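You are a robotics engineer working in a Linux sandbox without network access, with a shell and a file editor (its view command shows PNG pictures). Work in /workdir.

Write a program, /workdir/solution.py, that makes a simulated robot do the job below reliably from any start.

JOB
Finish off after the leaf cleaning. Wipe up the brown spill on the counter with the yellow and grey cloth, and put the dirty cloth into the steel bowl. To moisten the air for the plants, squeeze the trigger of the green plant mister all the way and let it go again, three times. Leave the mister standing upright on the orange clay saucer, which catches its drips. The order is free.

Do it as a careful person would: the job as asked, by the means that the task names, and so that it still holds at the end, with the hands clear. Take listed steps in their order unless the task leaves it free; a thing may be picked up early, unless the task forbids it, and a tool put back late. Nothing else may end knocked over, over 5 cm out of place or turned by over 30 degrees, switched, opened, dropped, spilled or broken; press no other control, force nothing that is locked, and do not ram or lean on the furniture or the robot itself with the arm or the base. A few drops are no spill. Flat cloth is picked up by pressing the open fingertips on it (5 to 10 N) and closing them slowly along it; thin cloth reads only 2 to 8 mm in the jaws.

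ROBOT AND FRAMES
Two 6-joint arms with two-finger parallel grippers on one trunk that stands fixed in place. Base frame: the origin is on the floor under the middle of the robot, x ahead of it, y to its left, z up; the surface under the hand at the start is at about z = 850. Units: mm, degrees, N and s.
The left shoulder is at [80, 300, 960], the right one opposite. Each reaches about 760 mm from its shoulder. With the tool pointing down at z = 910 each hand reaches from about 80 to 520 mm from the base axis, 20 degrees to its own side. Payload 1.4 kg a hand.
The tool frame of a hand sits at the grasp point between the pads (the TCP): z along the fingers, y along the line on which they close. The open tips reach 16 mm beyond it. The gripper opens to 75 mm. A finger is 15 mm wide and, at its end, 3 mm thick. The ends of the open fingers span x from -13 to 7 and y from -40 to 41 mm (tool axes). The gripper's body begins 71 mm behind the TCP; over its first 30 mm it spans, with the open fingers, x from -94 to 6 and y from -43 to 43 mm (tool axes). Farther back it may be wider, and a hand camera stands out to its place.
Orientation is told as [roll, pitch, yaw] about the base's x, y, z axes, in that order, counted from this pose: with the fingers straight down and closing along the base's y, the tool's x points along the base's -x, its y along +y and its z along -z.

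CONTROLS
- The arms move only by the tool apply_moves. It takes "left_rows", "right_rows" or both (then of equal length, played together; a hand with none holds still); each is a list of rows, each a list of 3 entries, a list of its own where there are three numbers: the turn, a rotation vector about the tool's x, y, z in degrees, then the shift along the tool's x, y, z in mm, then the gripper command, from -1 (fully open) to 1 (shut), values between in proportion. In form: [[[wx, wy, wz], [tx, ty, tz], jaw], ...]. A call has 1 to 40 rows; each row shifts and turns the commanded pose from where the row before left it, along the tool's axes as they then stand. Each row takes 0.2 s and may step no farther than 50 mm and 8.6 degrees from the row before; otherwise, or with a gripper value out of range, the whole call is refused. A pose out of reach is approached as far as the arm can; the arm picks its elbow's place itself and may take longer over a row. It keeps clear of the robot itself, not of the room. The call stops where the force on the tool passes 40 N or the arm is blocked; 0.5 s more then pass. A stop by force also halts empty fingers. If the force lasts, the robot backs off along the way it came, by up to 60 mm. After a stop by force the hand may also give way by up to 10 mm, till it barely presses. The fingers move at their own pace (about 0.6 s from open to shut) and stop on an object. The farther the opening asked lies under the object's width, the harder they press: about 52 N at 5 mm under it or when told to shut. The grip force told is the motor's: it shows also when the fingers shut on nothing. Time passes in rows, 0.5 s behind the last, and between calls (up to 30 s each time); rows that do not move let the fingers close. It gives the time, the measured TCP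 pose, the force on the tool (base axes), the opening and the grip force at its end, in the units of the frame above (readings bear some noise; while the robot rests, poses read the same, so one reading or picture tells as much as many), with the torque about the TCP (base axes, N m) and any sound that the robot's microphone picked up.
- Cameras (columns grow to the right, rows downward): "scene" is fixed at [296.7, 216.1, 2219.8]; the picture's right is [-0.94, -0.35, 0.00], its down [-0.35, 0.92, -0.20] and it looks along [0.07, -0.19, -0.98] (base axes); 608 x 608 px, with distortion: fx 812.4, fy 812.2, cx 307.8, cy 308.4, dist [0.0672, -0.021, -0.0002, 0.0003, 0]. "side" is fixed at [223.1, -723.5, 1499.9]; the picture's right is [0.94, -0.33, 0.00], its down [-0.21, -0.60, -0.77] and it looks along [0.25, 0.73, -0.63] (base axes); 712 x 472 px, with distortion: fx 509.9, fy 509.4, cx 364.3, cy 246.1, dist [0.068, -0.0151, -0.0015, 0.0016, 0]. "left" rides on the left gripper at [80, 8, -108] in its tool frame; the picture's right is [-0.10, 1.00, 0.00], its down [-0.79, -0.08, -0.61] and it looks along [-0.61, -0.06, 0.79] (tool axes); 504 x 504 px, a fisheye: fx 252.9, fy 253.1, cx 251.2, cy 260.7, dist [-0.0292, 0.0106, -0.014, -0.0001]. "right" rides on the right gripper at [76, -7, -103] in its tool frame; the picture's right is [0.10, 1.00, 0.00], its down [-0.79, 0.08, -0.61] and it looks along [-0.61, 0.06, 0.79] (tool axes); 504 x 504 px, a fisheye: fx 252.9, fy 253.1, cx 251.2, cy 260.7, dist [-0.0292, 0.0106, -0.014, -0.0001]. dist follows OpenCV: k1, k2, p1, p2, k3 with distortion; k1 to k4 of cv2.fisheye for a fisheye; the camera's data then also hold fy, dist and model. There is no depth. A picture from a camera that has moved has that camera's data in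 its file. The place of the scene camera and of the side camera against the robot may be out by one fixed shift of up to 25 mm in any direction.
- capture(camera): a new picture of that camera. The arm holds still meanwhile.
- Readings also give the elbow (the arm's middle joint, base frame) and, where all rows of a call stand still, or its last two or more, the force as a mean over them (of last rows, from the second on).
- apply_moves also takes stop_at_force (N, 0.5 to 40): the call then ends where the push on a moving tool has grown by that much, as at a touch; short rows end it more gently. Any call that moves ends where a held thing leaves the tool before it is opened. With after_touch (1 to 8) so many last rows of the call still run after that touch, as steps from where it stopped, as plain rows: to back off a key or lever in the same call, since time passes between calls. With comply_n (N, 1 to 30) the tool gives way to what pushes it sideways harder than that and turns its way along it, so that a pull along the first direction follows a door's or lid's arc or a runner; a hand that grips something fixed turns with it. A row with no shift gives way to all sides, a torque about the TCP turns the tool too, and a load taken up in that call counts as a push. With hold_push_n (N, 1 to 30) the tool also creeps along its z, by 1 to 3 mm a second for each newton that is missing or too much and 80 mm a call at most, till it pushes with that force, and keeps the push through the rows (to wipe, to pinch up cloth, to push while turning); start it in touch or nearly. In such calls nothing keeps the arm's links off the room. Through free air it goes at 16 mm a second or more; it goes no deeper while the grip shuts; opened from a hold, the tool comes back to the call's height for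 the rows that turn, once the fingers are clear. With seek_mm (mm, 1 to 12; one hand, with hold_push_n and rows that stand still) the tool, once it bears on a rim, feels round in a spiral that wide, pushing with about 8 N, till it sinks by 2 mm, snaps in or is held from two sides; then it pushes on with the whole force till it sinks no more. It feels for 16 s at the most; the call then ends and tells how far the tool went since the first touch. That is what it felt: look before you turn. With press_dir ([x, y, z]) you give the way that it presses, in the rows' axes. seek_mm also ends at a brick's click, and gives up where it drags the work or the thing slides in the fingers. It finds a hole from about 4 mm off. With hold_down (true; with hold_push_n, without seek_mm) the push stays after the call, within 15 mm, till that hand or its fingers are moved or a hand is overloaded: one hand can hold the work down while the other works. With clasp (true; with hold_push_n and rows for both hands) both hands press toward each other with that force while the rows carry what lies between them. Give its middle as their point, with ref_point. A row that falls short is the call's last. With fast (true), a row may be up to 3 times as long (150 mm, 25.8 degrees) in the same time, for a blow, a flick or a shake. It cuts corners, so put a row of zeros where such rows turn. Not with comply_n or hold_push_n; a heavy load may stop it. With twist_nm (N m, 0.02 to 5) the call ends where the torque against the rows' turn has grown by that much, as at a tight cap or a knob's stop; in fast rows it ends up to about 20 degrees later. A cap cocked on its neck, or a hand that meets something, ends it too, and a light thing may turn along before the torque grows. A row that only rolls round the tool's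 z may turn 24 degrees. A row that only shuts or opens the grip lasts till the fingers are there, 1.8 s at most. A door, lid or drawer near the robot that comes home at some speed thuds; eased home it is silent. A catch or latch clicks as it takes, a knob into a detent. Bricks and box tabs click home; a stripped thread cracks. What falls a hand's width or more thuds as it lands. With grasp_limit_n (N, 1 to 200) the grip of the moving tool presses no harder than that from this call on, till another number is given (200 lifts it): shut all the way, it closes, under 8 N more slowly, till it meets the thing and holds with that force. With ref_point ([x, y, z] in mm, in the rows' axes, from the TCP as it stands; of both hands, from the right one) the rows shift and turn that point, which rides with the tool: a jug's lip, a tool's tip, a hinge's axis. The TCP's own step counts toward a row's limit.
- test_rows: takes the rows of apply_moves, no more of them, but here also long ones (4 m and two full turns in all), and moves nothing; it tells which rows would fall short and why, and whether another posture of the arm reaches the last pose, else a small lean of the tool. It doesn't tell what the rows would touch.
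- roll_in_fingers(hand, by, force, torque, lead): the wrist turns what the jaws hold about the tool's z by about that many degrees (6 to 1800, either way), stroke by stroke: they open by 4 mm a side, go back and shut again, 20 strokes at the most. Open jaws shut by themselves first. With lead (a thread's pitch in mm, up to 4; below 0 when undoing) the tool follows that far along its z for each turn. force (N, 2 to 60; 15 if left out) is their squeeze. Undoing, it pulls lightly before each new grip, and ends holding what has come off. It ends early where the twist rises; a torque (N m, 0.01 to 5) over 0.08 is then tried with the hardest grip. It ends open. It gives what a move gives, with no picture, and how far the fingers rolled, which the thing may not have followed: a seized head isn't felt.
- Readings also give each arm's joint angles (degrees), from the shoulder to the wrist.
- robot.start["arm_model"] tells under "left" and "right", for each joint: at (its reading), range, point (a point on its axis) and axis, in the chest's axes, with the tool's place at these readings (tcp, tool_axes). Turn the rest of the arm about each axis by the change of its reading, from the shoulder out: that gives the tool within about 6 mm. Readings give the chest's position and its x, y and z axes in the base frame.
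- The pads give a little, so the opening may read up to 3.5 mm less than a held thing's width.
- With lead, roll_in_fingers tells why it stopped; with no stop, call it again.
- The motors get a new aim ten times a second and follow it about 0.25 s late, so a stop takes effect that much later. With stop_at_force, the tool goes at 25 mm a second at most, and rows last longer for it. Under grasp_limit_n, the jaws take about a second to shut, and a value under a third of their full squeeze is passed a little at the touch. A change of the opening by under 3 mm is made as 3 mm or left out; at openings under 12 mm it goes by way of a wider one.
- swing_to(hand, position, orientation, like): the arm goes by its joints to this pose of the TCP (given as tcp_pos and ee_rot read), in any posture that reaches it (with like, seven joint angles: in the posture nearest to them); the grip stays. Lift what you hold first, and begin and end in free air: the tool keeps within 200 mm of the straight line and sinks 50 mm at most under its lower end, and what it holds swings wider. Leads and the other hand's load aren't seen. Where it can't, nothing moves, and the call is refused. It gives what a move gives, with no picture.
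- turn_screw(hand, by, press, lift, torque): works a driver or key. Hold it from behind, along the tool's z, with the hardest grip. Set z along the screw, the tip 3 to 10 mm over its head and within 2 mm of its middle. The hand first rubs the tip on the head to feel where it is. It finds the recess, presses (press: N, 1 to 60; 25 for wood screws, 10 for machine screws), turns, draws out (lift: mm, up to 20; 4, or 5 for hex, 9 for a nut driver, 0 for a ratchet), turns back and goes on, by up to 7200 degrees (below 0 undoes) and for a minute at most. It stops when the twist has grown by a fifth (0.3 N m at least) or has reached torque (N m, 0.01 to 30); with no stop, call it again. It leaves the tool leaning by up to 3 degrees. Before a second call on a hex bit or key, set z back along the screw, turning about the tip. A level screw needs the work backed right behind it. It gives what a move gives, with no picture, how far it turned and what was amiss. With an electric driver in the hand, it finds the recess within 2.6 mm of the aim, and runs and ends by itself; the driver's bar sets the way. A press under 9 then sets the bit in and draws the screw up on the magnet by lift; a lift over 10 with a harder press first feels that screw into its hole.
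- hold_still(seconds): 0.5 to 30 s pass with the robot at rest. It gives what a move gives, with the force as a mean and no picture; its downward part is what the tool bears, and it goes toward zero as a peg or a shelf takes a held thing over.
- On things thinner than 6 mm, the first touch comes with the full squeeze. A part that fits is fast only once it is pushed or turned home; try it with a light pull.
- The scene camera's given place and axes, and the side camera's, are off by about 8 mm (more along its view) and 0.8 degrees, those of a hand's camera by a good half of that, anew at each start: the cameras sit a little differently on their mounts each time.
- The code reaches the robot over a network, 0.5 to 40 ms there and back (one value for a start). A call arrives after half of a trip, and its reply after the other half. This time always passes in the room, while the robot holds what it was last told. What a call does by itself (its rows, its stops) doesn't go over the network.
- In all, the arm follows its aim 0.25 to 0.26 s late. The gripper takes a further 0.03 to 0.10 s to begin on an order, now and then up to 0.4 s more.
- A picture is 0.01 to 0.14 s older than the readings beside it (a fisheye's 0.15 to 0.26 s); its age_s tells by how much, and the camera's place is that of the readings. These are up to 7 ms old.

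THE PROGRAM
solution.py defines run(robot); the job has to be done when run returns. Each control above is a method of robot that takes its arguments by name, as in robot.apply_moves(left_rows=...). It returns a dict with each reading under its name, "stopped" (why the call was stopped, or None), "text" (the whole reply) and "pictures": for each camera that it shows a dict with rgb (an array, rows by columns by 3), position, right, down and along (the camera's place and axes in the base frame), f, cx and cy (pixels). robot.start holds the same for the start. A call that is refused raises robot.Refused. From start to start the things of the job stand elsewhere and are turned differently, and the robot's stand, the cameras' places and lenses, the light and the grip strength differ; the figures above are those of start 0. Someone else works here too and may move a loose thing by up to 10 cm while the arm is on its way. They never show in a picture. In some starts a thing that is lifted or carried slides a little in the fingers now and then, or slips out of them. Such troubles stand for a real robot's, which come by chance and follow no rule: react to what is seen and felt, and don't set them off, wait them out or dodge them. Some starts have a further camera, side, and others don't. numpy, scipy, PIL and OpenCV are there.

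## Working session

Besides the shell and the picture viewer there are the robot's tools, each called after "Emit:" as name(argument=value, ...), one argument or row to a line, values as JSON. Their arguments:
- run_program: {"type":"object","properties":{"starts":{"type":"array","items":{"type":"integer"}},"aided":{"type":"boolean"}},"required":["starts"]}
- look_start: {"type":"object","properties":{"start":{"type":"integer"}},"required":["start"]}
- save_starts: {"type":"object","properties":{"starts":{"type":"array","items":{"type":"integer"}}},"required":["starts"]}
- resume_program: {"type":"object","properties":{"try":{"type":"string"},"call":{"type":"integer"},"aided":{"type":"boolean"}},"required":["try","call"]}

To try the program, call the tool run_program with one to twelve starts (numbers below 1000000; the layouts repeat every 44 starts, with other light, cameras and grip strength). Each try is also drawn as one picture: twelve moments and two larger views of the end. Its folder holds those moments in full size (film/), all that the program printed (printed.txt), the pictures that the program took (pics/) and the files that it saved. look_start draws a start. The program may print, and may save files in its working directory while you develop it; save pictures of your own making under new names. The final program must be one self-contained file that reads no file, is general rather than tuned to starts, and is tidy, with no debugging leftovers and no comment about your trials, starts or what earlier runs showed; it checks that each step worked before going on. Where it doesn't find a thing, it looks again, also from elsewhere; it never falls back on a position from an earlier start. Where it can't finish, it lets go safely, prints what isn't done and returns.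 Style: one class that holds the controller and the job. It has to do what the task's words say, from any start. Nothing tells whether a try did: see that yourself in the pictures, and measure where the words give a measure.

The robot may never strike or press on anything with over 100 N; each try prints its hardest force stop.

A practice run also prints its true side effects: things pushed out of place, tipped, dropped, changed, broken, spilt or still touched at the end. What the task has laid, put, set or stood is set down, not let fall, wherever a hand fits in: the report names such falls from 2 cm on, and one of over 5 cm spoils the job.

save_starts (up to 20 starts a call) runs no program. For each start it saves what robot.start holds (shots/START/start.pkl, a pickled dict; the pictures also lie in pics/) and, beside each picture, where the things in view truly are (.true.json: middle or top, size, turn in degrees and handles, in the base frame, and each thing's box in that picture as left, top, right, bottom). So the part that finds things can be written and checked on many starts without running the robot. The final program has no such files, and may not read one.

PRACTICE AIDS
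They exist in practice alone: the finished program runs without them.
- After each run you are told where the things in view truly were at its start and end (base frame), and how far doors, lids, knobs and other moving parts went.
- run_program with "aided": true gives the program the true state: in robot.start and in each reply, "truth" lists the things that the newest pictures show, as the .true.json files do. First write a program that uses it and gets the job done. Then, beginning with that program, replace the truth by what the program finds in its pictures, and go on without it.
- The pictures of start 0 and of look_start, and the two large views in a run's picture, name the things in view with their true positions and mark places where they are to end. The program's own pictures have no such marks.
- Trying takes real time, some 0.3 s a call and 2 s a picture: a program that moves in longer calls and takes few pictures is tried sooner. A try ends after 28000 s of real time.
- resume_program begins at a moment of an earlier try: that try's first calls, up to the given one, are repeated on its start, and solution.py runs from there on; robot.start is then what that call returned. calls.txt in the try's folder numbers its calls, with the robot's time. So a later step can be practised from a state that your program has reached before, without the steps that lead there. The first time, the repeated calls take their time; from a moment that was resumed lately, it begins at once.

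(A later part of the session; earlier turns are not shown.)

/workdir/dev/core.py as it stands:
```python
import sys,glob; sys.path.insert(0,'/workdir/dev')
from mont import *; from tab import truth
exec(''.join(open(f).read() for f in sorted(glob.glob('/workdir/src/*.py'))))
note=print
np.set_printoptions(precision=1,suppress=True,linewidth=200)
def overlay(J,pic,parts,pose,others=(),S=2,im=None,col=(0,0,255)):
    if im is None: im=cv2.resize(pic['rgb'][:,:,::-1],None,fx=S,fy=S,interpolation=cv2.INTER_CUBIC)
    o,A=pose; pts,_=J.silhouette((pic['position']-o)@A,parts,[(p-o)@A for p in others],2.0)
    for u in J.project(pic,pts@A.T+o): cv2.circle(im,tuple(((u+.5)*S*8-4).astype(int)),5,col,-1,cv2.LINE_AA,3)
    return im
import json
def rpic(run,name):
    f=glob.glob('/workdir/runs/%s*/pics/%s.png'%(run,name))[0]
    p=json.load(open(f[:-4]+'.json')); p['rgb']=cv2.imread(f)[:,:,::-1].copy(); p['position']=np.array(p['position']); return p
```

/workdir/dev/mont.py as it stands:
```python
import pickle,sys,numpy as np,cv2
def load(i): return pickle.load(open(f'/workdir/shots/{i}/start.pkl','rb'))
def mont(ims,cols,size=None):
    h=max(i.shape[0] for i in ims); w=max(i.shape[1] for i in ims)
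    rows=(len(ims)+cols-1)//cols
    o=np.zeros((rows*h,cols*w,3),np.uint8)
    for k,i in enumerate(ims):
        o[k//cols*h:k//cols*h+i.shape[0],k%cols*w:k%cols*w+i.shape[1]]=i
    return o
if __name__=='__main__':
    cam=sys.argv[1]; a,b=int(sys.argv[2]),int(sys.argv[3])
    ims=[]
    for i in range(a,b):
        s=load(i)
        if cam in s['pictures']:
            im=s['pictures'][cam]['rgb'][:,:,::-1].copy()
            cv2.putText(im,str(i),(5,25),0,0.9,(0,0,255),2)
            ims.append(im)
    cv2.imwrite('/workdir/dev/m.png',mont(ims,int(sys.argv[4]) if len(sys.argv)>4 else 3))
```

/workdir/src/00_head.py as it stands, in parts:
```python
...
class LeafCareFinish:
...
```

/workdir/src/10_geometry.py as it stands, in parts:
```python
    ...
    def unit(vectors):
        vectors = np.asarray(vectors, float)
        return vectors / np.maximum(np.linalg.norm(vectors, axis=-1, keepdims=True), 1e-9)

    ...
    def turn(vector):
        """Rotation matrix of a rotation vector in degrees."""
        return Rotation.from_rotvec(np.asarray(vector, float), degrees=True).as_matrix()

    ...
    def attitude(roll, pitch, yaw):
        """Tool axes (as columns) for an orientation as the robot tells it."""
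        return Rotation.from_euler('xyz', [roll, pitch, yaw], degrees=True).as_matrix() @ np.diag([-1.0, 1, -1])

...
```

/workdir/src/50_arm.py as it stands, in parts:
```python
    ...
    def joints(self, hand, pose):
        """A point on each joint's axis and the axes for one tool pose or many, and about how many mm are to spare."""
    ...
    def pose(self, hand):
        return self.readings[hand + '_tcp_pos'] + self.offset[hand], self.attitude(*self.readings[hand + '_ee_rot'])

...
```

Emit:
run_program(
  starts=[35,41,33,34,38,20],
  aided=true,
)

```text
start 35: the program ran to its end; ended at 243 s after 172 calls; force stops 0; side effects: none; picture: runs/017_start35/film.png
truly, at the start (base frame, mm): microfibre cloth middle [507.0, 240.0, 856.0], its own corners [[632.0, 162.0, 853.0], [648.0, 229.0, 858.0], [396.0, 179.0, 859.0], [373.0, 167.0, 854.0]], 57% lying open; steel mixing bowl middle [511.0, -161.0, 912.0], turned -179.0 degrees; trigger of the mister middle [710.0, 129.0, 1030.0], turned to -0.0 degrees (shut 0.0, open 20.0); plant mister middle [710.0, 90.0, 931.0], turned -90.0 degrees; plant saucer middle [783.0, -198.0, 864.0], turned 22.0 degrees; mid-height leaf at the front of the middle plant middle [593.0, 501.0, 1011.0], turned to 0.0 degrees (shut 0.0, open 55.0); wilted leaf middle [658.0, 470.0, 975.0], turned -90.0 degrees; long leaf of the back plant middle [680.0, 330.0, 1054.0], turned to 0.4 degrees (shut 0.0, open 55.0); largest low leaf at the front of the middle plant middle [610.0, 536.0, 988.0], turned to 0.0 degrees (shut 0.0, open 55.0); mid-height leaf at the front right of the middle p middle [674.0, 460.0, 1004.0], turned to 0.3 degrees (shut 0.0, open 55.0); stalk of the mid-height leaf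 at the front of the m middle [645.0, 529.0, 1003.0], turned to 0.1 degrees (shut 0.0, open -45.0); stalk of the largest low leaf at the front of the  middle [652.0, 538.0, 979.0], turned to 0.0 degrees (shut 0.0, open -45.0); second largest low leaf at the front of the middle middle [628.0, 563.0, 982.0], turned to -0.0 degrees (shut 0.0, open 55.0); smallest low leaf at the front of the middle plant middle [671.0, 520.0, 984.0], turned to 0.0 degrees (shut 0.0, open 55.0); stalk of the mid-height leaf at the front right of middle [685.0, 501.0, 989.0], turned to 0.0 degrees (shut 0.0, open -45.0); low leaf at the front right of the left plant middle [430.0, 659.0, 952.0], turned to 0.5 degrees (shut 0.0, open 55.0)
truly, at the end (base frame, mm): microfibre cloth middle [527.0, -139.0, 883.0], its own corners [[466.0, -197.0, 873.0], [498.0, -185.0, 861.0], [484.0, -108.0, 862.0], [473.0, -152.0, 857.0]], 17% lying open; steel mixing bowl middle [516.0, -158.0, 912.0], turned -179.0 degrees; trigger of the mister middle [747.0, -173.0, 1038.0], turned to -0.0 degrees (shut 0.0, open 20.0); plant mister middle [770.0, -205.0, 939.0], turned -56.0 degrees; plant saucer middle [783.0, -198.0, 864.0], turned 22.0 degrees; mid-height leaf at the front of the middle plant middle [593.0, 501.0, 1011.0], turned to 0.0 degrees (shut 0.0, open 55.0); low leaf at the front right of the left plant middle [430.0, 659.0, 952.0], turned to 0.5 degrees (shut 0.0, open 55.0); dark leaf of the left plant middle [551.0, 613.0, 1040.0], turned to 0.8 degrees (shut 0.0, open 55.0); wilted leaf middle [658.0, 470.0, 975.0], turned -90.0 degrees; mid-height leaf at the front right of the left pla middle [489.0, 681.0, 1027.0], turned to 0.0 degrees (shut 0.0, open 55.0); long leaf of the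 back plant middle [680.0, 330.0, 1054.0], turned to 0.4 degrees (shut 0.0, open 55.0); high leaf at the front of the middle plant middle [619.0, 571.0, 1029.0], turned to 0.1 degrees (shut 0.0, open 55.0); stalk of the mid-height leaf at the front of the m middle [645.0, 529.0, 1003.0], turned to 0.1 degrees (shut 0.0, open -45.0); mid-height leaf at the front right of the middle p middle [674.0, 460.0, 1004.0], turned to 0.3 degrees (shut 0.0, open 55.0); second largest low leaf at the front of the middle middle [628.0, 563.0, 982.0], turned to -0.0 degrees (shut 0.0, open 55.0); smaller high leaf at the front of the left plant middle [436.0, 733.0, 1077.0], turned to 0.1 degrees (shut 0.0, open 55.0)
truly, parts that move: trigger of the mister turns from 0 (shut) to 20 (open) degrees: -0 at the start, -0 to 20 on the way, -0 at the end; mid-height leaf at the front of the middle plant turns from 0 (shut) to 55 (open) degrees: 0 at the start, 0 to 0 on the way, 0 at the end; long leaf of the back plant turns from 0 (shut) to 55 (open) degrees: 0.4 at the start, 0.4 to 0.4 on the way, 0.4 at the end; largest low leaf at the front of the middle plant turns from 0 (shut) to 55 (open) degrees: 0 at the start, 0 to 0 on the way, 0 at the end; mid-height leaf at the front right of the middle p turns from 0 (shut) to 55 (open) degrees: 0.3 at the start, 0.3 to 0.3 on the way, 0.3 at the end; stalk of the mid-height leaf at the front of the m turns from 0 (shut) to -45 (open) degrees: 0.1 at the start, 0.1 to 0.1 on the way, 0.1 at the end; stalk of the largest low leaf at the front of the  turns from 0 (shut) to -45 (open) degrees: 0 at the start, 0 to 0 on the way, 0 at the end; second largest low leaf at the front of the middle turns from 0 (shut) to 55 (open) degrees: -0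 at the start, -0 to -0 on the way, -0 at the end
calls 172 t 242.2 cpu 19 clicks 3 stops [] reach [] heard []

start 41: the program ran to its end; ended at 146 s after 124 calls; force stops 1, the hardest at 40 N; side effects: mister tipped; basin tipped; basin was pushed out of place; mister is still touched; basin is still touched; cloth is still touched; picture: runs/017_start41/film.png
truly, at the start (base frame, mm): microfibre cloth middle [507.0, 190.0, 856.0], its own corners [[632.0, 112.0, 853.0], [648.0, 179.0, 858.0], [396.0, 129.0, 859.0], [373.0, 117.0, 854.0]], 57% lying open; steel mixing bowl middle [526.0, -189.0, 912.0], turned -92.0 degrees; trigger of the mister middle [710.0, 79.0, 1030.0], turned to -0.0 degrees (shut 0.0, open 20.0); plant mister middle [710.0, 40.0, 931.0], turned -90.0 degrees; plant saucer middle [827.0, -181.0, 864.0], turned 72.0 degrees; mid-height leaf at the front of the middle plant middle [593.0, 451.0, 1011.0], turned to 0.0 degrees (shut 0.0, open 55.0); wilted leaf middle [658.0, 420.0, 975.0], turned -90.0 degrees; largest low leaf at the front of the middle plant middle [610.0, 486.0, 988.0], turned to 0.0 degrees (shut 0.0, open 55.0); low leaf at the front right of the left plant middle [430.0, 609.0, 952.0], turned to 0.5 degrees (shut 0.0, open 55.0); mid-height leaf at the front right of the middle p middle [674.0, 410.0, 1004.0], turned to 0.3 degrees (shut 0.0, open 55.0); stalk of the mid-height leaf at the front of the m middle [645.0, 479.0, 1003.0], turned to 0.1 degrees (shut 0.0, open -45.0); second largest low leaf at the front of the middle middle [628.0, 513.0, 982.0], turned to -0.0 degrees (shut 0.0, open 55.0); stalk of the largest low leaf at the front of the  middle [652.0, 488.0, 979.0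], turned to 0.0 degrees (shut 0.0, open -45.0); long leaf of the back plant middle [680.0, 280.0, 1054.0], turned to 0.4 degrees (shut 0.0, open 55.0); smallest low leaf at the front of the middle plant middle [671.0, 470.0, 984.0], turned to 0.0 degrees (shut 0.0, open 55.0); dark leaf of the left plant middle [551.0, 563.0, 1040.0], turned to 0.8 degrees (shut 0.0, open 55.0)
truly, at the end (base frame, mm): microfibre cloth middle [507.0, 190.0, 856.0], its own corners [[632.0, 110.0, 854.0], [648.0, 178.0, 858.0], [396.0, 129.0, 859.0], [373.0, 117.0, 854.0]], 57% lying open; steel mixing bowl middle [520.0, -174.0, 944.0], turned -107.0 degrees; trigger of the mister middle [629.0, 217.0, 873.0], turned to -0.0 degrees (shut 0.0, open 20.0); plant mister middle [680.0, 126.0, 895.0], turned -79.0 degrees; plant saucer middle [827.0, -181.0, 864.0], turned 72.0 degrees; spray head of the mister middle [662.0, 157.0, 892.0], turned -79.0 degrees; low leaf at the front right of the back plant middle [770.0, 208.0, 923.0], turned to 0.0 degrees (shut 0.0, open 55.0); stalk of the low leaf at the front right of the ba middle [808.0, 230.0, 977.0], turned to -0.0 degrees (shut 0.0, open -45.0); long leaf of the back plant middle [680.0, 280.0, 1054.0], turned to 0.4 degrees (shut 0.0, open 55.0); low leaf at the front of the back plant middle [768.0, 320.0, 951.0], turned to 0.0 degrees (shut 0.0, open 55.0); mid-height leaf at the front right of the back pla middle [812.0, 221.0, 1027.0], turned to 0.1 degrees (shut 0.0, open 55.0); stalk of the long leaf of the back plant middle [772.0, 287.0, 1033.0], turned to 0.1 degrees (shut 0.0, open -45.0); stalk of the low leaf at the front of the back pla middle [801.0, 305.0, 987.0], turned to -0.0 degrees (shut 0.0, open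 -45.0); stalk of the mid-height leaf at the front right of middle [836.0, 256.0, 1002.0], turned to 0.0 degrees (shut 0.0, open -45.0); stalk of the larger mid-height leaf at the front l middle [789.0, 321.0, 1000.0], turned to 0.3 degrees (shut 0.0, open -45.0); mid-height leaf at the front of the back plant middle [807.0, 308.0, 1016.0], turned to 0.0 degrees (shut 0.0, open 55.0)
truly, parts that move: trigger of the mister turns from 0 (shut) to 20 (open) degrees: -0 at the start, -0 to 20 on the way, -0 at the end; mid-height leaf at the front of the middle plant turns from 0 (shut) to 55 (open) degrees: 0 at the start, 0 to 0 on the way, 0 at the end; largest low leaf at the front of the middle plant turns from 0 (shut) to 55 (open) degrees: 0 at the start, 0 to 0 on the way, 0 at the end; low leaf at the front right of the left plant turns from 0 (shut) to 55 (open) degrees: 0.5 at the start, 0.5 to 0.5 on the way, 0.5 at the end; mid-height leaf at the front right of the middle p turns from 0 (shut) to 55 (open) degrees: 0.3 at the start, 0.3 to 0.3 on the way, 0.3 at the end; stalk of the mid-height leaf at the front of the m turns from 0 (shut) to -45 (open) degrees: 0.1 at the start, 0.1 to 0.1 on the way, 0.1 at the end; second largest low leaf at the front of the middle turns from 0 (shut) to 55 (open) degrees: -0 at the start, -0 to -0 on the way, -0 at the end; stalk of the largest low leaf at the front of the  turns from 0 (shut) to -45 (open) degrees: 0 at the start, 0 to 0 on the way, 0 at the end
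Not done: mister on the saucer (the right hand met something on its way)
Not done: wiping (the right hand met something on its way)
Not done: cloth in the bowl (the right hand met something on its way)
calls 124 t 145.6 cpu 9 clicks 3 stops [(95, 'stopped in row 11 (right hand)'), (96, 'stopped in row 1 (right hand):'), (97, 'stopped in row 6 (right hand):'), (98, 'stopped (right hand): the arm '), (100, 'stopped in row 1 (right hand):'), (101, 'stopped in row 1 (right hand):'), (102, 'stopped in row 1 (right hand):'), (103, 'stopped in row 1 (right hand):'), (104, 'stopped in row 1 (right hand):'), (106, 'stopped in row 1 (right hand):'), (107, 'stopped in row 1 (right hand):'), (108, 'stopped in row 1 (right hand):'), (109, 'stopped in row 1 (right hand):'), (110, 'stopped in row 1 (right hand):'), (112, 'stopped in row 1 (right hand):'), (113, 'stopped in row 1 (right hand):'), (114, 'stopped in row 1 (right hand):'), (115, 'stopped in row 1 (right hand):'), (116, 'stopped in row 1 (right hand):'), (117, 'stopped in row 1 (right hand):'), (119, 'stopped in row 1 (right hand):'), (120, 'stopped in row 1 (right hand):'), (121, 'stopped in row 1 (right hand):'), (122, 'stopped in row 1 (right hand):'), (123, 'stopped in row 1 (right hand):'), (124, 'stopped in row 1 (right hand):')] reach [91, 101, 104, 106, 110, 113, 117, 120, 124] heard []

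start 33: the program ran to its end; ended at 216 s after 211 calls; force stops 0; side effects: basin was pushed out of place; mister/cap is still touched; basin is still touched; picture: runs/017_start33/film.png
truly, at the start (base frame, mm): microfibre cloth middle [457.0, 190.0, 856.0], its own corners [[582.0, 112.0, 853.0], [598.0, 179.0, 858.0], [346.0, 129.0, 859.0], [323.0, 117.0, 854.0]], 57% lying open; steel mixing bowl middle [538.0, -197.0, 912.0], turned 95.0 degrees; trigger of the mister middle [660.0, 79.0, 1030.0], turned to -0.0 degrees (shut 0.0, open 20.0); plant mister middle [660.0, 40.0, 931.0], turned -90.0 degrees; plant saucer middle [817.0, -205.0, 864.0], turned 114.0 degrees; mid-height leaf at the front of the middle plant middle [543.0, 451.0, 1011.0], turned to 0.0 degrees (shut 0.0, open 55.0); wilted leaf middle [608.0, 420.0, 975.0], turned -90.0 degrees; largest low leaf at the front of the middle plant middle [560.0, 486.0, 988.0], turned to 0.0 degrees (shut 0.0, open 55.0); mid-height leaf at the front right of the middle p middle [624.0, 410.0, 1004.0], turned to 0.3 degrees (shut 0.0, open 55.0); long leaf of the back plant middle [630.0, 280.0, 1054.0], turned to 0.4 degrees (shut 0.0, open 55.0); stalk of the mid-height leaf at the front of the m middle [595.0, 479.0, 1003.0], turned to 0.1 degrees (shut 0.0, open -45.0); stalk of the largest low leaf at the front of the  middle [602.0, 488.0, 979.0], turned to 0.0 degrees (shut 0.0, open -45.0); second largest low leaf at the front of the middle middle [578.0, 513.0, 982.0], turned to -0.0 degrees (shut 0.0, open 55.0); smallest low leaf at the front of the middle plant middle [621.0, 470.0, 984.0], turned to 0.0 degrees (shut 0.0, open 55.0); stalk of the mid-height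 leaf at the front right of middle [635.0, 451.0, 989.0], turned to 0.0 degrees (shut 0.0, open -45.0); stalk of the smallest low leaf at the front of the middle [631.0, 478.0, 973.0], turned to -0.0 degrees (shut 0.0, open 45.0)
truly, at the end (base frame, mm): microfibre cloth middle [457.0, 190.0, 856.0], its own corners [[582.0, 112.0, 853.0], [598.0, 179.0, 858.0], [346.0, 129.0, 859.0], [323.0, 117.0, 854.0]], 57% lying open; steel mixing bowl middle [561.0, -189.0, 926.0], turned 101.0 degrees; trigger of the mister middle [795.0, -164.0, 1058.0], turned to -0.0 degrees (shut 0.0, open 20.0); plant mister middle [771.0, -195.0, 959.0], turned -115.0 degrees; plant saucer middle [817.0, -205.0, 864.0], turned 115.0 degrees; spray head of the mister middle [777.0, -189.0, 994.0], turned -115.0 degrees; mid-height leaf at the front of the middle plant middle [543.0, 451.0, 1011.0], turned to 0.0 degrees (shut 0.0, open 55.0); dark leaf of the left plant middle [501.0, 563.0, 1040.0], turned to 0.8 degrees (shut 0.0, open 55.0); low leaf at the front right of the left plant middle [380.0, 609.0, 952.0], turned to 0.5 degrees (shut 0.0, open 55.0); mid-height leaf at the front right of the left pla middle [439.0, 631.0, 1027.0], turned to 0.0 degrees (shut 0.0, open 55.0); high leaf at the front of the middle plant middle [569.0, 521.0, 1029.0], turned to 0.1 degrees (shut 0.0, open 55.0); wilted leaf middle [608.0, 420.0, 975.0], turned -90.0 degrees; stalk of the mid-height leaf at the front of the m middle [595.0, 479.0, 1003.0], turned to 0.1 degrees (shut 0.0, open -45.0); smaller high leaf at the front of the left plant middle [386.0, 683.0, 1077.0], turned to 0.1 degrees (shut 0.0, open 55.0); mid-height leaf at the front right of the middle p middle [624.0,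 410.0, 1004.0], turned to 0.3 degrees (shut 0.0, open 55.0); stalk of the largest low leaf at the front of the  middle [602.0, 488.0, 979.0], turned to 0.0 degrees (shut 0.0, open -45.0)
truly, parts that move: trigger of the mister turns from 0 (shut) to 20 (open) degrees: -0 at the start, -0 to 20 on the way, -0 at the end; mid-height leaf at the front of the middle plant turns from 0 (shut) to 55 (open) degrees: 0 at the start, 0 to 0 on the way, 0 at the end; largest low leaf at the front of the middle plant turns from 0 (shut) to 55 (open) degrees: 0 at the start, 0 to 0 on the way, 0 at the end; mid-height leaf at the front right of the middle p turns from 0 (shut) to 55 (open) degrees: 0.3 at the start, 0.3 to 0.3 on the way, 0.3 at the end; long leaf of the back plant turns from 0 (shut) to 55 (open) degrees: 0.4 at the start, 0.4 to 0.4 on the way, 0.4 at the end; stalk of the mid-height leaf at the front of the m turns from 0 (shut) to -45 (open) degrees: 0.1 at the start, 0.1 to 0.1 on the way, 0.1 at the end; stalk of the largest low leaf at the front of the  turns from 0 (shut) to -45 (open) degrees: 0 at the start, 0 to 0 on the way, 0 at the end; second largest low leaf at the front of the middle turns from 0 (shut) to 55 (open) degrees: -0 at the start, -0 to -0 on the way, -0 at the end
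Not done: mister on the saucer (could not find the mister)
Not done: wiping (could not find the mister)
Not done: cloth in the bowl (could not find the mister)
calls 211 t 216.0 cpu 20 clicks 3 stops [] reach [80, 81, 82, 86, 87, 88, 92, 93, 94, 98, 99, 100, 104, 105, 106, 110, 111, 112, 116, 117, 118, 128, 129, 132, 133, 136, 137, 140, 141, 144, 145, 148, 149, 150, 151, 153, 160, 163, 166, 168, 175, 178, 181, 183, 190, 193, 196, 198, 205, 208, 211] heard []

start 34: the program ran to its end; ended at 273 s after 175 calls; force stops 0; side effects: none; picture: runs/017_start34/film.png
truly, at the start (base frame, mm): microfibre cloth middle [457.0, 240.0, 856.0], its own corners [[582.0, 162.0, 853.0], [598.0, 229.0, 858.0], [346.0, 179.0, 859.0], [323.0, 167.0, 854.0]], 57% lying open; steel mixing bowl middle [501.0, -170.0, 912.0], turned 89.0 degrees; trigger of the mister middle [660.0, 129.0, 1030.0], turned to -0.0 degrees (shut 0.0, open 20.0); plant mister middle [660.0, 90.0, 931.0], turned -90.0 degrees; plant saucer middle [788.0, -55.0, 864.0], turned 169.0 degrees; wilted leaf middle [608.0, 470.0, 975.0], turned -90.0 degrees; mid-height leaf at the front of the middle plant middle [543.0, 501.0, 1011.0], turned to 0.0 degrees (shut 0.0, open 55.0); long leaf of the back plant middle [630.0, 330.0, 1054.0], turned to 0.4 degrees (shut 0.0, open 55.0); mid-height leaf at the front right of the middle p middle [624.0, 460.0, 1004.0], turned to 0.3 degrees (shut 0.0, open 55.0); largest low leaf at the front of the middle plant middle [560.0, 536.0, 988.0], turned to 0.0 degrees (shut 0.0, open 55.0); front sheet of newspaper middle [665.0, -523.0, 791.0], its own corners [[590.0, -375.0, 775.0], [562.0, -653.0, 771.0], [743.0, -671.0, 798.0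], [771.0, -393.0, 801.0]], 100% lying open; stalk of the mid-height leaf at the front of the m middle [595.0, 529.0, 1003.0], turned to 0.1 degrees (shut 0.0, open -45.0); stalk of the mid-height leaf at the front right of middle [635.0, 501.0, 989.0], turned to 0.0 degrees (shut 0.0, open -45.0); stalk of the largest low leaf at the front of the  middle [602.0, 538.0, 979.0], turned to 0.0 degrees (shut 0.0, open -45.0); low leaf at the front right of the back plant middle [720.0, 258.0, 923.0], turned to 0.0 degrees (shut 0.0, open 55.0); smallest low leaf at the front of the middle plant middle [621.0, 520.0, 984.0], turned to 0.0 degrees (shut 0.0, open 55.0)
truly, at the end (base frame, mm): microfibre cloth middle [492.0, -178.0, 881.0], its own corners [[482.0, -220.0, 859.0], [444.0, -179.0, 861.0], [430.0, -153.0, 903.0], [421.0, -176.0, 884.0]], 20% lying open; steel mixing bowl middle [500.0, -169.0, 912.0], turned 90.0 degrees; trigger of the mister middle [770.0, -20.0, 1038.0], turned to -0.0 degrees (shut 0.0, open 20.0); plant mister middle [774.0, -59.0, 939.0], turned -84.0 degrees; plant saucer middle [788.0, -55.0, 864.0], turned 169.0 degrees; mid-height leaf at the front of the middle plant middle [543.0, 501.0, 1011.0], turned to 0.0 degrees (shut 0.0, open 55.0); dark leaf of the left plant middle [501.0, 613.0, 1040.0], turned to 0.8 degrees (shut 0.0, open 55.0); wilted leaf middle [608.0, 470.0, 975.0], turned -90.0 degrees; long leaf of the back plant middle [630.0, 330.0, 1054.0], turned to 0.4 degrees (shut 0.0, open 55.0); low leaf at the front right of the left plant middle [380.0, 659.0, 952.0], turned to 0.5 degrees (shut 0.0, open 55.0); high leaf at the front of the middle plant middle [569.0, 571.0, 1029.0], turned to 0.1 degrees (shut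 0.0, open 55.0); mid-height leaf at the front right of the middle p middle [624.0, 460.0, 1004.0], turned to 0.3 degrees (shut 0.0, open 55.0); stalk of the mid-height leaf at the front of the m middle [595.0, 529.0, 1003.0], turned to 0.1 degrees (shut 0.0, open -45.0); mid-height leaf at the front right of the left pla middle [439.0, 681.0, 1027.0], turned to 0.0 degrees (shut 0.0, open 55.0); second largest low leaf at the front of the middle middle [578.0, 563.0, 982.0], turned to -0.0 degrees (shut 0.0, open 55.0); stalk of the largest low leaf at the front of the  middle [602.0, 538.0, 979.0], turned to 0.0 degrees (shut 0.0, open -45.0)
truly, parts that move: trigger of the mister turns from 0 (shut) to 20 (open) degrees: -0 at the start, -0 to 20 on the way, -0 at the end; mid-height leaf at the front of the middle plant turns from 0 (shut) to 55 (open) degrees: 0 at the start, 0 to 0 on the way, 0 at the end; long leaf of the back plant turns from 0 (shut) to 55 (open) degrees: 0.4 at the start, 0.4 to 0.4 on the way, 0.4 at the end; mid-height leaf at the front right of the middle p turns from 0 (shut) to 55 (open) degrees: 0.3 at the start, 0.3 to 0.3 on the way, 0.3 at the end; largest low leaf at the front of the middle plant turns from 0 (shut) to 55 (open) degrees: 0 at the start, 0 to 0 on the way, 0 at the end; stalk of the mid-height leaf at the front of the m turns from 0 (shut) to -45 (open) degrees: 0.1 at the start, 0.1 to 0.1 on the way, 0.1 at the end; stalk of the mid-height leaf at the front right of turns from 0 (shut) to -45 (open) degrees: 0 at the start, 0 to 0 on the way, 0 at the end; stalk of the largest low leaf at the front of the  turns from 0 (shut) to -45 (open) degrees: 0 at the start, 0 to 0 on the way, 0 at the end
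calls 175 t 273.1 cpu 19 clicks 3 stops [] reach [] heard []

start 38: the program ran to its end; ended at 192 s after 139 calls; force stops 0; side effects: none; picture: runs/017_start38/film.png
truly, at the start (base frame, mm): microfibre cloth middle [457.0, 90.0, 856.0], its own corners [[582.0, 12.0, 853.0], [598.0, 79.0, 858.0], [346.0, 29.0, 859.0], [323.0, 17.0, 854.0]], 57% lying open; steel mixing bowl middle [546.0, -319.0, 912.0], turned 88.0 degrees; trigger of the mister middle [660.0, -21.0, 1030.0], turned to -0.0 degrees (shut 0.0, open 20.0); plant mister middle [660.0, -60.0, 931.0], turned -90.0 degrees; plant saucer middle [826.0, -244.0, 864.0], turned -62.0 degrees; mid-height leaf at the front of the middle plant middle [543.0, 351.0, 1011.0], turned to 0.0 degrees (shut 0.0, open 55.0); largest low leaf at the front of the middle plant middle [560.0, 386.0, 988.0], turned to 0.0 degrees (shut 0.0, open 55.0); wilted leaf middle [608.0, 320.0, 975.0], turned -90.0 degrees; low leaf at the front right of the left plant middle [380.0, 509.0, 952.0], turned to 0.5 degrees (shut 0.0, open 55.0); second largest low leaf at the front of the middle middle [578.0, 413.0, 982.0], turned to -0.0 degrees (shut 0.0, open 55.0); stalk of the largest low leaf at the front of the  middle [602.0, 388.0, 979.0], turned to 0.0 degrees (shut 0.0, open -45.0); stalk of the mid-height leaf at the front of the m middle [595.0, 379.0, 1003.0], turned to 0.1 degrees (shut 0.0, open -45.0); dark leaf of the left plant middle [501.0, 463.0, 1040.0], turned to 0.8 degrees (shut 0.0, open 55.0); stalk of the second largest low leaf at the front  middle [611.0, 401.0, 977.0], turned to -0.0 degrees (shut 0.0, open -45.0); high leaf at the front of the middle plant middle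 [569.0, 421.0, 1029.0], turned to 0.1 degrees (shut 0.0, open 55.0); smallest low leaf at the front of the middle plant middle [621.0, 370.0, 984.0], turned to 0.0 degrees (shut 0.0, open 55.0)
truly, at the end (base frame, mm): microfibre cloth middle [564.0, -320.0, 884.0], its own corners [[499.0, -346.0, 860.0], [556.0, -367.0, 865.0], [554.0, -267.0, 858.0], [515.0, -311.0, 857.0]], 18% lying open; steel mixing bowl middle [546.0, -319.0, 912.0], turned 88.0 degrees; trigger of the mister middle [815.0, -208.0, 1038.0], turned to -0.0 degrees (shut 0.0, open 20.0); plant mister middle [804.0, -245.0, 939.0], turned -105.0 degrees; plant saucer middle [826.0, -244.0, 864.0], turned -61.0 degrees; low leaf at the front right of the left plant middle [380.0, 509.0, 952.0], turned to 0.5 degrees (shut 0.0, open 55.0); dark leaf of the left plant middle [501.0, 463.0, 1040.0], turned to 0.8 degrees (shut 0.0, open 55.0); smaller high leaf at the front of the left plant middle [386.0, 583.0, 1077.0], turned to 0.1 degrees (shut 0.0, open 55.0); mid-height leaf at the front of the middle plant middle [543.0, 351.0, 1011.0], turned to 0.0 degrees (shut 0.0, open 55.0); largest low leaf at the front of the middle plant middle [560.0, 386.0, 988.0], turned to 0.0 degrees (shut 0.0, open 55.0); high leaf at the front of the middle plant middle [569.0, 421.0, 1029.0], turned to 0.1 degrees (shut 0.0, open 55.0); larger high leaf at the front of the left plant middle [472.0, 588.0, 1076.0], turned to 0.3 degrees (shut 0.0, open 55.0); second largest low leaf at the front of the middle middle [578.0, 413.0, 982.0], turned to -0.0 degrees (shut 0.0, open 55.0); stalk of the mid-height leaf at the front of the m middle [595.0, 379.0, 1003.0], turned to 0.1 degrees (shut 0.0, open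 -45.0); wilted leaf middle [608.0, 320.0, 975.0], turned -90.0 degrees; stalk of the high leaf at the front of the middle  middle [609.0, 404.0, 1004.0], turned to 0.0 degrees (shut 0.0, open -45.0)
truly, parts that move: trigger of the mister turns from 0 (shut) to 20 (open) degrees: -0 at the start, -0 to 20 on the way, -0 at the end; mid-height leaf at the front of the middle plant turns from 0 (shut) to 55 (open) degrees: 0 at the start, 0 to 0 on the way, 0 at the end; largest low leaf at the front of the middle plant turns from 0 (shut) to 55 (open) degrees: 0 at the start, 0 to 0 on the way, 0 at the end; low leaf at the front right of the left plant turns from 0 (shut) to 55 (open) degrees: 0.5 at the start, 0.5 to 0.5 on the way, 0.5 at the end; second largest low leaf at the front of the middle turns from 0 (shut) to 55 (open) degrees: -0 at the start, -0 to -0 on the way, -0 at the end; stalk of the largest low leaf at the front of the  turns from 0 (shut) to -45 (open) degrees: 0 at the start, 0 to 0 on the way, 0 at the end; stalk of the mid-height leaf at the front of the m turns from 0 (shut) to -45 (open) degrees: 0.1 at the start, 0.1 to 0.1 on the way, 0.1 at the end; dark leaf of the left plant turns from 0 (shut) to 55 (open) degrees: 0.8 at the start, 0.8 to 0.8 on the way, 0.8 at the end
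calls 139 t 191.9 cpu 15 clicks 3 stops [] reach [] heard []

start 20: the program ran to its end; ended at 183 s after 130 calls; force stops 0; side effects: none; picture: runs/017_start20/film.png
truly, at the start (base frame, mm): microfibre cloth middle [457.0, 140.0, 856.0], its own corners [[582.0, 62.0, 853.0], [598.0, 129.0, 858.0], [346.0, 79.0, 859.0], [323.0, 67.0, 854.0]], 57% lying open; steel mixing bowl middle [521.0, -265.0, 912.0], turned 88.0 degrees; trigger of the mister middle [660.0, 29.0, 1030.0], turned to -0.0 degrees (shut 0.0, open 20.0); plant mister middle [660.0, -10.0, 931.0], turned -90.0 degrees; plant saucer middle [772.0, -268.0, 864.0], turned 163.0 degrees; mid-height leaf at the front of the middle plant middle [543.0, 401.0, 1011.0], turned to 0.0 degrees (shut 0.0, open 55.0); wilted leaf middle [608.0, 370.0, 975.0], turned -90.0 degrees; largest low leaf at the front of the middle plant middle [560.0, 436.0, 988.0], turned to 0.0 degrees (shut 0.0, open 55.0); second largest low leaf at the front of the middle middle [578.0, 463.0, 982.0], turned to -0.0 degrees (shut 0.0, open 55.0); mid-height leaf at the front right of the middle p middle [624.0, 360.0, 1004.0], turned to 0.3 degrees (shut 0.0, open 55.0); stalk of the mid-height leaf at the front of the m middle [595.0, 429.0, 1003.0], turned to 0.1 degrees (shut 0.0, open -45.0); stalk of the largest low leaf at the front of the  middle [602.0, 438.0, 979.0], turned to 0.0 degrees (shut 0.0, open -45.0); low leaf at the front right of the left plant middle [380.0, 559.0, 952.0], turned to 0.5 degrees (shut 0.0, open 55.0); smallest low leaf at the front of the middle plant middle [621.0, 420.0, 984.0], turned to 0.0 degrees (shut 0.0, open 55.0); stalk of the second largest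 low leaf at the front  middle [611.0, 451.0, 977.0], turned to -0.0 degrees (shut 0.0, open -45.0); stalk of the mid-height leaf at the front right of middle [635.0, 401.0, 989.0], turned to 0.0 degrees (shut 0.0, open -45.0)
truly, at the end (base frame, mm): microfibre cloth middle [484.0, -264.0, 888.0], its own corners [[479.0, -301.0, 859.0], [470.0, -294.0, 869.0], [485.0, -204.0, 883.0], [510.0, -207.0, 863.0]], 17% lying open; steel mixing bowl middle [521.0, -265.0, 912.0], turned 88.0 degrees; trigger of the mister middle [738.0, -237.0, 1038.0], turned to -0.0 degrees (shut 0.0, open 20.0); plant mister middle [765.0, -266.0, 939.0], turned -48.0 degrees; plant saucer middle [772.0, -268.0, 864.0], turned 164.0 degrees; dark leaf of the left plant middle [501.0, 513.0, 1040.0], turned to 0.8 degrees (shut 0.0, open 55.0); low leaf at the front right of the left plant middle [380.0, 559.0, 952.0], turned to 0.5 degrees (shut 0.0, open 55.0); mid-height leaf at the front of the middle plant middle [543.0, 401.0, 1011.0], turned to 0.0 degrees (shut 0.0, open 55.0); mid-height leaf at the front right of the left pla middle [439.0, 581.0, 1027.0], turned to 0.0 degrees (shut 0.0, open 55.0); largest low leaf at the front of the middle plant middle [560.0, 436.0, 988.0], turned to 0.0 degrees (shut 0.0, open 55.0); smaller high leaf at the front of the left plant middle [386.0, 633.0, 1077.0], turned to 0.1 degrees (shut 0.0, open 55.0); high leaf at the front of the middle plant middle [569.0, 471.0, 1029.0], turned to 0.1 degrees (shut 0.0, open 55.0); wilted leaf middle [608.0, 370.0, 975.0], turned -90.0 degrees; second largest low leaf at the front of the middle middle [578.0, 463.0, 982.0], turned to -0.0 degrees (shut 0.0, open 55.0); stalk of the mid-height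 leaf at the front of the m middle [595.0, 429.0, 1003.0], turned to 0.1 degrees (shut 0.0, open -45.0); larger high leaf at the front of the left plant middle [472.0, 638.0, 1076.0], turned to 0.3 degrees (shut 0.0, open 55.0)
truly, parts that move: trigger of the mister turns from 0 (shut) to 20 (open) degrees: -0 at the start, -0 to 20 on the way, -0 at the end; mid-height leaf at the front of the middle plant turns from 0 (shut) to 55 (open) degrees: 0 at the start, 0 to 0 on the way, 0 at the end; largest low leaf at the front of the middle plant turns from 0 (shut) to 55 (open) degrees: 0 at the start, 0 to 0 on the way, 0 at the end; second largest low leaf at the front of the middle turns from 0 (shut) to 55 (open) degrees: -0 at the start, -0 to -0 on the way, -0 at the end; mid-height leaf at the front right of the middle p turns from 0 (shut) to 55 (open) degrees: 0.3 at the start, 0.3 to 0.3 on the way, 0.3 at the end; stalk of the mid-height leaf at the front of the m turns from 0 (shut) to -45 (open) degrees: 0.1 at the start, 0.1 to 0.1 on the way, 0.1 at the end; stalk of the largest low leaf at the front of the  turns from 0 (shut) to -45 (open) degrees: 0 at the start, 0 to 0 on the way, 0 at the end; low leaf at the front right of the left plant turns from 0 (shut) to 55 (open) degrees: 0.5 at the start, 0.5 to 0.5 on the way, 0.5 at the end
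calls 130 t 182.7 cpu 14 clicks 3 stops [] reach [] heard []
```

```bash
cd /workdir && sed -n '/lift_mister/,/attempt/p' runs/017_start41/notes.txt | cut -c1-200 | head -24; python dev/lg.py 017_start41 72 96 | cut -c1-260 | grep -v "hold_still\|capture"; python dev/lg.py 017_start41 bowl
```

```text
74 r 26 sum [ 13.7 510.5 219.8] pos [611.2, 8.1, 988.2] [6.8, -84.8, 3.1] F [0.3, 1.0, 1.9] op 74.9 elb [208.8, -193.9, 1167.9]
78 r 3 sum [ 2.1 -2.  57.8] pos [666.1, 16.0, 977.6] [-4.9, -82.1, 15.3] F [-8.6, -4.8, 0.2] op 46.1 elb [246.1, -181.1, 1131.0]
79 r 1 sum [2.3 0.8 0.5] pos [667.0, 17.3, 975.2] [-7.9, -81.6, 18.5] F [-9.1, -6.8, 0.3] op 46.1 elb [246.9, -180.2, 1129.8]
82 r 2 sum [-7.4 -0.1 29.2] pos [695.9, 23.7, 978.0] [-6.6, -81.6, 16.6] F [-12.8, -6.9, -0.3] op 46.1 elb [267.1, -172.1, 1101.0]
85 r 3 sum [-5.4 -0.3 20.2] pos [718.7, 27.1, 984.9] [-5.4, -82.0, 14.2] F [10.2, 6.4, 1.8] op 46.1 elb [282.9, -164.9, 1068.0]
86 r 1 sum [-5.1  3.5 -3.7] pos [716.8, 27.8, 979.6] [-6.6, -81.5, 15.2] F [2.2, 0.0, 0.1] op 46.1 elb [283.1, -164.1, 1067.9]
87 r 3 sum [ 7.8 -1.9 14.9] pos [726.1, 30.0, 956.5] [-10.9, -78.3, 19.5] F [1.5, 1.5, 0.4] op 46.1 elb [296.0, -157.9, 1027.0]
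88 r 3 sum [-17.1  -1.7  -1.8] pos [729.1, 29.6, 991.8] [-0.3, -83.4, 8.7] F [7.6, 4.2, 0.3] op 46.1 elb [292.2, -161.2, 1043.9]
91 r 3 sum [16.9  2.5  7.2] pos [728.2, 29.5, 946.5] [-11.1, -77.6, 19.5] F [3.0, 1.4, -3.0] op 46.1 elb [299.8, -155.9, 1008.1]
     right hand out of reach, approached as far as the arm can: row 3 (row 3: the arm is stretched; short by 7.0 mm and 1.0 degrees)
92 r 10 sum [-72.1  -1.6  -3.5] pos [732.0, 26.2, 1063.4] [95.2, -87.3, -86.2] F [1.4, 0.5, 2.5] op 46.1 elb [296.1, -161.0, 1031.9]
95 r 11 sum [-80.   -0.3  -7.4] pos [722.7, 20.5, 1163.0] [147.8, -73.9, -138.1] F [2.5, 1.9, 1.4] op 46.4 elb [293.2, -163.8, 1044.0]
     stopped in row 11 (right hand): the arm was blocked (hand on something outside); the commanded pose is now the measured one
96 r 1 sum [0. 0. 0.] pos [731.3, 24.7, 1107.9] [139.3, -81.1, -130.2] F [-1.2, -1.0, 3.9] op 41.3 elb [293.2, -163.8, 1044.0]
     stopped in row 1 (right hand): the arm was blocked (hand on something outside); the commanded pose is now the measured one
1 None [ 526. -189.  912.] 0
98 111.2 [ 529. -193.  917.] 6
100 115.5 [ 524. -188.  934.] 48
101 116.2 [ 519. -176.  942.] 57
102 116.8 [ 526. -170.  945.] 59
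104 118.7 [ 519. -174.  944.] 59
```

```bash
cd /workdir && sed -n '/lift_mister/,/attempt/p' runs/017_start33/notes.txt | cut -c1-200 | head -16; python dev/lg.py 017_start33 70 88 | cut -c1-330 | grep -v "hold_still\|capture"; python dev/lg.py 017_start33 bowl | head -5
```

```text
#72 lift_mister right -> True
#74 fit 17 r 0.99 foot [645.   75.8 883.8] rot [4.6 0.6 7.3] edge [ -0.4   3.7 183.4] op 30.0 true [654.0, 54.0, 961.0] yaw -77.0 tilt 7 trig -0.0
   head 0.74 [ 3.3 -2.6  0. ]
#75 carry_way right -> (6.3 (-32.7 14 9) ([ 674.1   26.8 1059.5]/[ 1.2 86.9 15.6] [ 725.5  -10.4 1059.5]/[ 1.  86.9 15.8] [ 727.   -13.7 1061.8]/[ 2.1 80.7 15.1] [ 765.7 -188.5 1062.5]/[ 31.5  77.4 -1
#78 fit 18 r 0.92 foot [ 802.8 -181.2  925.9] rot [  6.1 -13.1 -16. ] edge [  0.4   4.3 183.6] op 30.0 true [770.0, -195.0, 973.0] yaw -109.0 tilt 3 trig -0.0
   head 0.57 [-9.2 10.3  0. ]
   #80 None ['right hand out of reach, approached as far as the arm can: row 1 (row 1: the arm is stretched; short']
   #81 None ['right hand out of reach, approached as far as the arm can: row 1 (row 1: the arm is stretched; short']
   #82 None ['right hand out of reach, approached as far as the arm can: row 1 (row 1: the arm is stretched; short']
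#84 fit 19 r 0.99 foot [ 792.3 -176.3  904.7] rot [  5.7 -10.3 -20.6] edge [  0.1   5.8 183.2] op 30.0 true [773.0, -199.0, 976.0] yaw -109.0 tilt 4 trig -0.0
   head 0.63 [ -0.7 -13.2   0. ]
   #86 None ['right hand out of reach, approached as far as the arm can: row 1 (row 1: the arm is stretched; short']
   #87 None ['right hand out of reach, approached as far as the arm can: row 1 (row 1: the arm is stretched; short']
   #88 None ['right hand out of reach, approached as far as the arm can: row 1 (row 1: the arm is stretched; short']
#90 fit 20 r 1.00 foot [ 793.9 -188.9  894.1] rot [  5.  -10.7 -21.5] edge [  0.    5.2 183.2] op 29.6 true [777.0, -199.0, 966.0] yaw -109.0 tilt 4 trig -0.0
   head 0.63 [ 1.8 -1.5  0. ]
71 r 4 sum [-40.8   8.6   1.2] pos [653.4, 59.0, 1020.7] [74.1, -81.2, -74.3] F [7.0, 5.7, -2.0] op 28.5 elb [240.0, -151.8, 1115.9]
72 r 4 sum [-40.2   7.3   0.8] pos [653.3, 58.3, 1064.9] [74.0, -81.2, -74.4] F [-1.6, -1.9, -4.3] op 30.0 elb [236.9, -154.9, 1121.1]
76 r 18 sum [ -55.5 -241.   131.4] pos [763.7, -193.4, 1117.2] [122.9, -71.2, -154.0] F [-0.5, -0.1, -2.1] op 30.0 elb [313.0, -213.8, 1053.0]
80 r 2 sum [ 6.5 -2.9 11.3] pos [769.3, -192.2, 1075.4] [119.5, -77.2, -150.8] F [-17.5, -6.3, -7.1] op 30.0 elb [316.0, -212.8, 1041.9]
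     right hand out of reach, approached as far as the arm can: row 1 (row 1: the arm is stretched; short by 8.0 mm and 1.0 degrees)
81 r 2 sum [-2.5 -3.5 18. ] pos [769.9, -192.9, 1079.5] [120.6, -76.1, -152.0] F [-8.5, -2.4, -3.0] op 30.0 elb [317.2, -212.9, 1039.9]
     right hand out of reach, approached as far as the arm can: row 1 (row 1: the arm is stretched; short by 8.0 mm and 1.0 degrees)
82 r 2 sum [ 3.3 -5.4 18. ] pos [771.3, -196.6, 1073.1] [120.6, -77.1, -152.3] F [-15.9, -5.1, -5.0] op 30.0 elb [319.0, -214.0, 1036.1]
     right hand out of reach, approached as far as the arm can: row 1 (row 1: the arm is stretched; short by 6.0 mm and 1.0 degrees)
86 r 2 sum [-3.5 14.2  5. ] pos [771.6, -196.4, 1083.4] [123.2, -75.0, -154.7] F [2.9, 1.6, -5.3] op 30.0 elb [320.9, -213.0, 1028.1]
     right hand out of reach, approached as far as the arm can: row 1 (row 1: the arm is stretched; short by 5.0 mm and 1.0 degrees)
87 r 2 sum [13.  14.4 -2. ] pos [771.2, -195.5, 1089.0] [125.0, -73.6, -156.5] F [3.4, 1.1, -4.4] op 30.0 elb [320.1, -213.1, 1031.0]
     right hand out of reach, approached as far as the arm can: row 1 (row 1: the arm is stretched; short by 6.0 mm and 0.0 degrees)
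88 r 3 sum [29.7 11.4 -3.6] pos [771.8, -195.1, 1085.1] [125.2, -74.4, -156.6] F [0.3, 0.6, -3.1] op 29.6 elb [321.1, -213.3, 1028.9]
     right hand out of reach, approached as far as the arm can: row 1 (row 1: the arm is stretched; short by 8.0 mm and 1.0 degrees)
1 None [ 538. -197.  912.] 0
129 136.8 [ 541. -196.  915.] 3
136 141.5 [ 546. -194.  918.] 8
137 142.2 [ 551. -191.  921.] 14
141 145.2 [ 554. -190.  923.] 16
```

```bash
cd /workdir && cat > dev/jt.py <<'E'
exec(open('/workdir/dev/core.py').read())
import pickle
run,h,a,b=sys.argv[1],sys.argv[2],int(sys.argv[3]),int(sys.argv[4])
class R: pass
r=R(); r.start=load(int(run.split('start')[1])%44); J=LeafCareFinish(r)
L=pickle.load(open('/workdir/runs/%s/log.pkl'%run,'rb'))
def ang(pose):
    p,ax,sp=J.joints(h,pose); u=J.unit(p[2]-p[1]); f=J.unit(p[3]-p[2]); l=J.unit(p[4]-p[3]); el=lambda v:np.degrees(np.arctan2(v[2],np.hypot(*v[:2])))
    return np.array([90-el(u),el(u)-el(f)+13.8,el(f)-el(l)-13.8,sp])
cmd=J.pose(h)
for i,(k,kw,rr) in enumerate(L[:b]):
    if h+'_rows' in kw:
        for w,t,_ in kw[h+'_rows']: cmd=(cmd[0]+cmd[1]@t,cmd[1]@J.turn(w))
    if h+'_tcp_pos' not in rr: continue
    me=(np.array(rr[h+'_tcp_pos']),J.attitude(*rr[h+'_ee_rot']))
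    if i+1>=a: print(i+1,k[:4],'cmd',cmd[0],ang(cmd),'meas',me[0],ang(me),'read',np.array(rr[h+'_joint angles'])[[1,3,4]],'OOR' if 'out of reach' in rr['text'] else '',rr['stopped'] or '')
    if rr['stopped']: cmd=me
E
python dev/jt.py 017_start41 right 78 92 | cut -c1-200; python dev/jt.py 017_start33 right 69 80 | cut -c1-200; grep "fit 1[3-7]" runs/017_start33/notes.txt | cut -c1-170
```

```text
78 appl cmd [668.1  15.2 969.8] [ 50.4  71.4 -22.4  63.8] meas [666.1  16.  977.6] [ 49.5  72.1 -23.   65.3] read [ 49.5  71.9 -22.8]  
79 appl cmd [668.1  15.9 967.4] [ 50.7  71.2 -22.3  63.4] meas [667.   17.3 975.2] [ 50.   71.2 -22.2  63.4] read [ 50.   71.1 -22.2]  
80 hold cmd [668.1  15.9 967.4] [ 50.7  71.2 -22.3  63.4] meas [667.3  17.1 975.6] [ 50.   71.2 -22.3  63.4] read [ 50.   71.1 -22.2]  
82 appl cmd [697.6  21.4 970.2] [ 58.4  55.9 -14.7  34.5] meas [695.9  23.7 978. ] [ 57.6  56.2 -14.9  35. ] read [ 57.7  56.1 -14.7]  
83 hold cmd [697.6  21.4 970.2] [ 58.4  55.9 -14.7  34.5] meas [696.1  23.5 977.5] [ 57.7  56.1 -14.7  34.8] read [ 57.8  56.  -14.7]  
85 appl cmd [718.2  24.5 972.3] [66.4 39.7 -6.2 13.2] meas [718.7  27.1 984.9] [65.9 39.  -6.3 12.4] read [65.9 38.9 -6.3]  
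86 appl cmd [714.8  27.6 977.9] [65.3 41.4 -7.4 14.9] meas [716.8  27.8 979.6] [65.8 40.  -6.7 13.4] read [65.9 39.8 -6.5]  
87 appl cmd [728.5  27.5 967.9] [73.5 26.5  0.4  3.2] meas [726.1  30.  956.5] [75.6 23.   3.8  1.7] read [75.3 23.5  3.5]  
88 appl cmd [729.6  26.3 985.1] [71.8 27.8 -1.5  3.9] meas [729.1  29.6 991.8] [71.6 27.5 -2.   3.7] read [71.5 27.7 -2. ]  
89 hold cmd [729.6  26.3 985.1] [71.8 27.8 -1.5  3.9] meas [728.9  29.2 991.1] [71.5 27.8 -2.1  3.9] read [71.5 27.8 -2.1]  
91 appl cmd [733.8  29.1 967.3] [79.4 13.8  8.1 -4. ] meas [728.2  29.5 946.5] [80.5 14.6  8.   0. ] read [79.6 16.6  7. ] OOR 
92 appl cmd [ 739.5   29.  1039.3] [74.8 13.8  4.9 -7.8] meas [ 732.    26.2 1063.4] [71.8 17.3  0.6  0.2] read [74.2 12.3  3.2]  
69 hold cmd [ 653.3   57.9 1031.9] [ 52.7  59.1 -19.3  39.9] meas [ 653.7   58.7 1017. ] [ 54.   59.2 -19.4  40.1] read [ 54.   59.1 -19.4]  
71 appl cmd [ 654.5   58.8 1073.5] [ 51.2  57.9 -23.3  37.8] meas [ 653.4   59.  1020.7] [ 53.6  59.6 -20.1  40.7] read [ 53.7  59.4 -20. ]  
72 appl cmd [ 653.1   56.9 1114.3] [ 50.5  49.5 -13.6  24.9] meas [ 653.3   58.3 1064.9] [ 52.3  51.9 -11.1  28.2] read [ 52.4  51.9 -11.1]  
73 hold cmd [ 653.1   56.9 1114.3] [ 50.5  49.5 -13.6  24.9] meas [ 653.3   58.3 1065. ] [ 52.3  51.9 -11.1  28.2] read [ 52.4  51.8 -11.1]  
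76 appl cmd [ 764.4 -195.  1132.9] [ 72.5  13.8 -15.   -1.8] meas [ 763.7 -193.4 1117.2] [ 69.4  21.3 -16.6   1.1] read [ 69.4  21.4 -16.7]  
77 hold cmd [ 764.4 -195.  1132.9] [ 72.5  13.8 -15.   -1.8] meas [ 766.4 -193.3 1102.1] [ 70.6  20.8 -15.1   1. ] read [ 70.9  20.3 -14.9]  
80 appl cmd [ 774.5 -202.5 1128.3] [ 73.3  13.8 -16.   -6.9] meas [ 769.3 -192.2 1075.4] [ 71.9  21.5 -13.2   1.2] read [ 71.8  21.7 -13.4] OOR 
#58 fit 13 r 0.98 foot [655.6  81.7 851.3] rot [ 7.8 -3.3 -1.4] edge [  0.9  32.9 164.4] op 46.0 true [659.0, 58.0, 931.0] yaw -89.0 tilt 0 trig -0.0
#63 fit 14 r 1.00 foot [653.5  82.1 853. ] rot [ 7.8 -2.8 -1. ] edge [ -1.6   1.6 155.1] op 46.0 true [659.0, 58.0, 931.0] yaw -89.0 tilt 0 trig -0.0
#67 fit 15 r 0.91 foot [657.3  82.7 853.3] rot [ 8.  -4.3 -2.5] edge [  1.5  -0.8 166.1] op 46.0 true [659.0, 58.0, 931.0] yaw -89.0 tilt 0 trig -0.0
#70 fit 16 r 0.94 foot [655.8  82.3 853.4] rot [ 7.3 -3.8 -0.3] edge [ -0.2  -0.1 166.9] op 28.5 true [659.0, 59.0, 931.0] yaw -89.0 tilt 0 trig -0.0
#74 fit 17 r 0.99 foot [645.   75.8 883.8] rot [4.6 0.6 7.3] edge [ -0.4   3.7 183.4] op 30.0 true [654.0, 54.0, 961.0] yaw -77.0 tilt 7 trig -0.0
```

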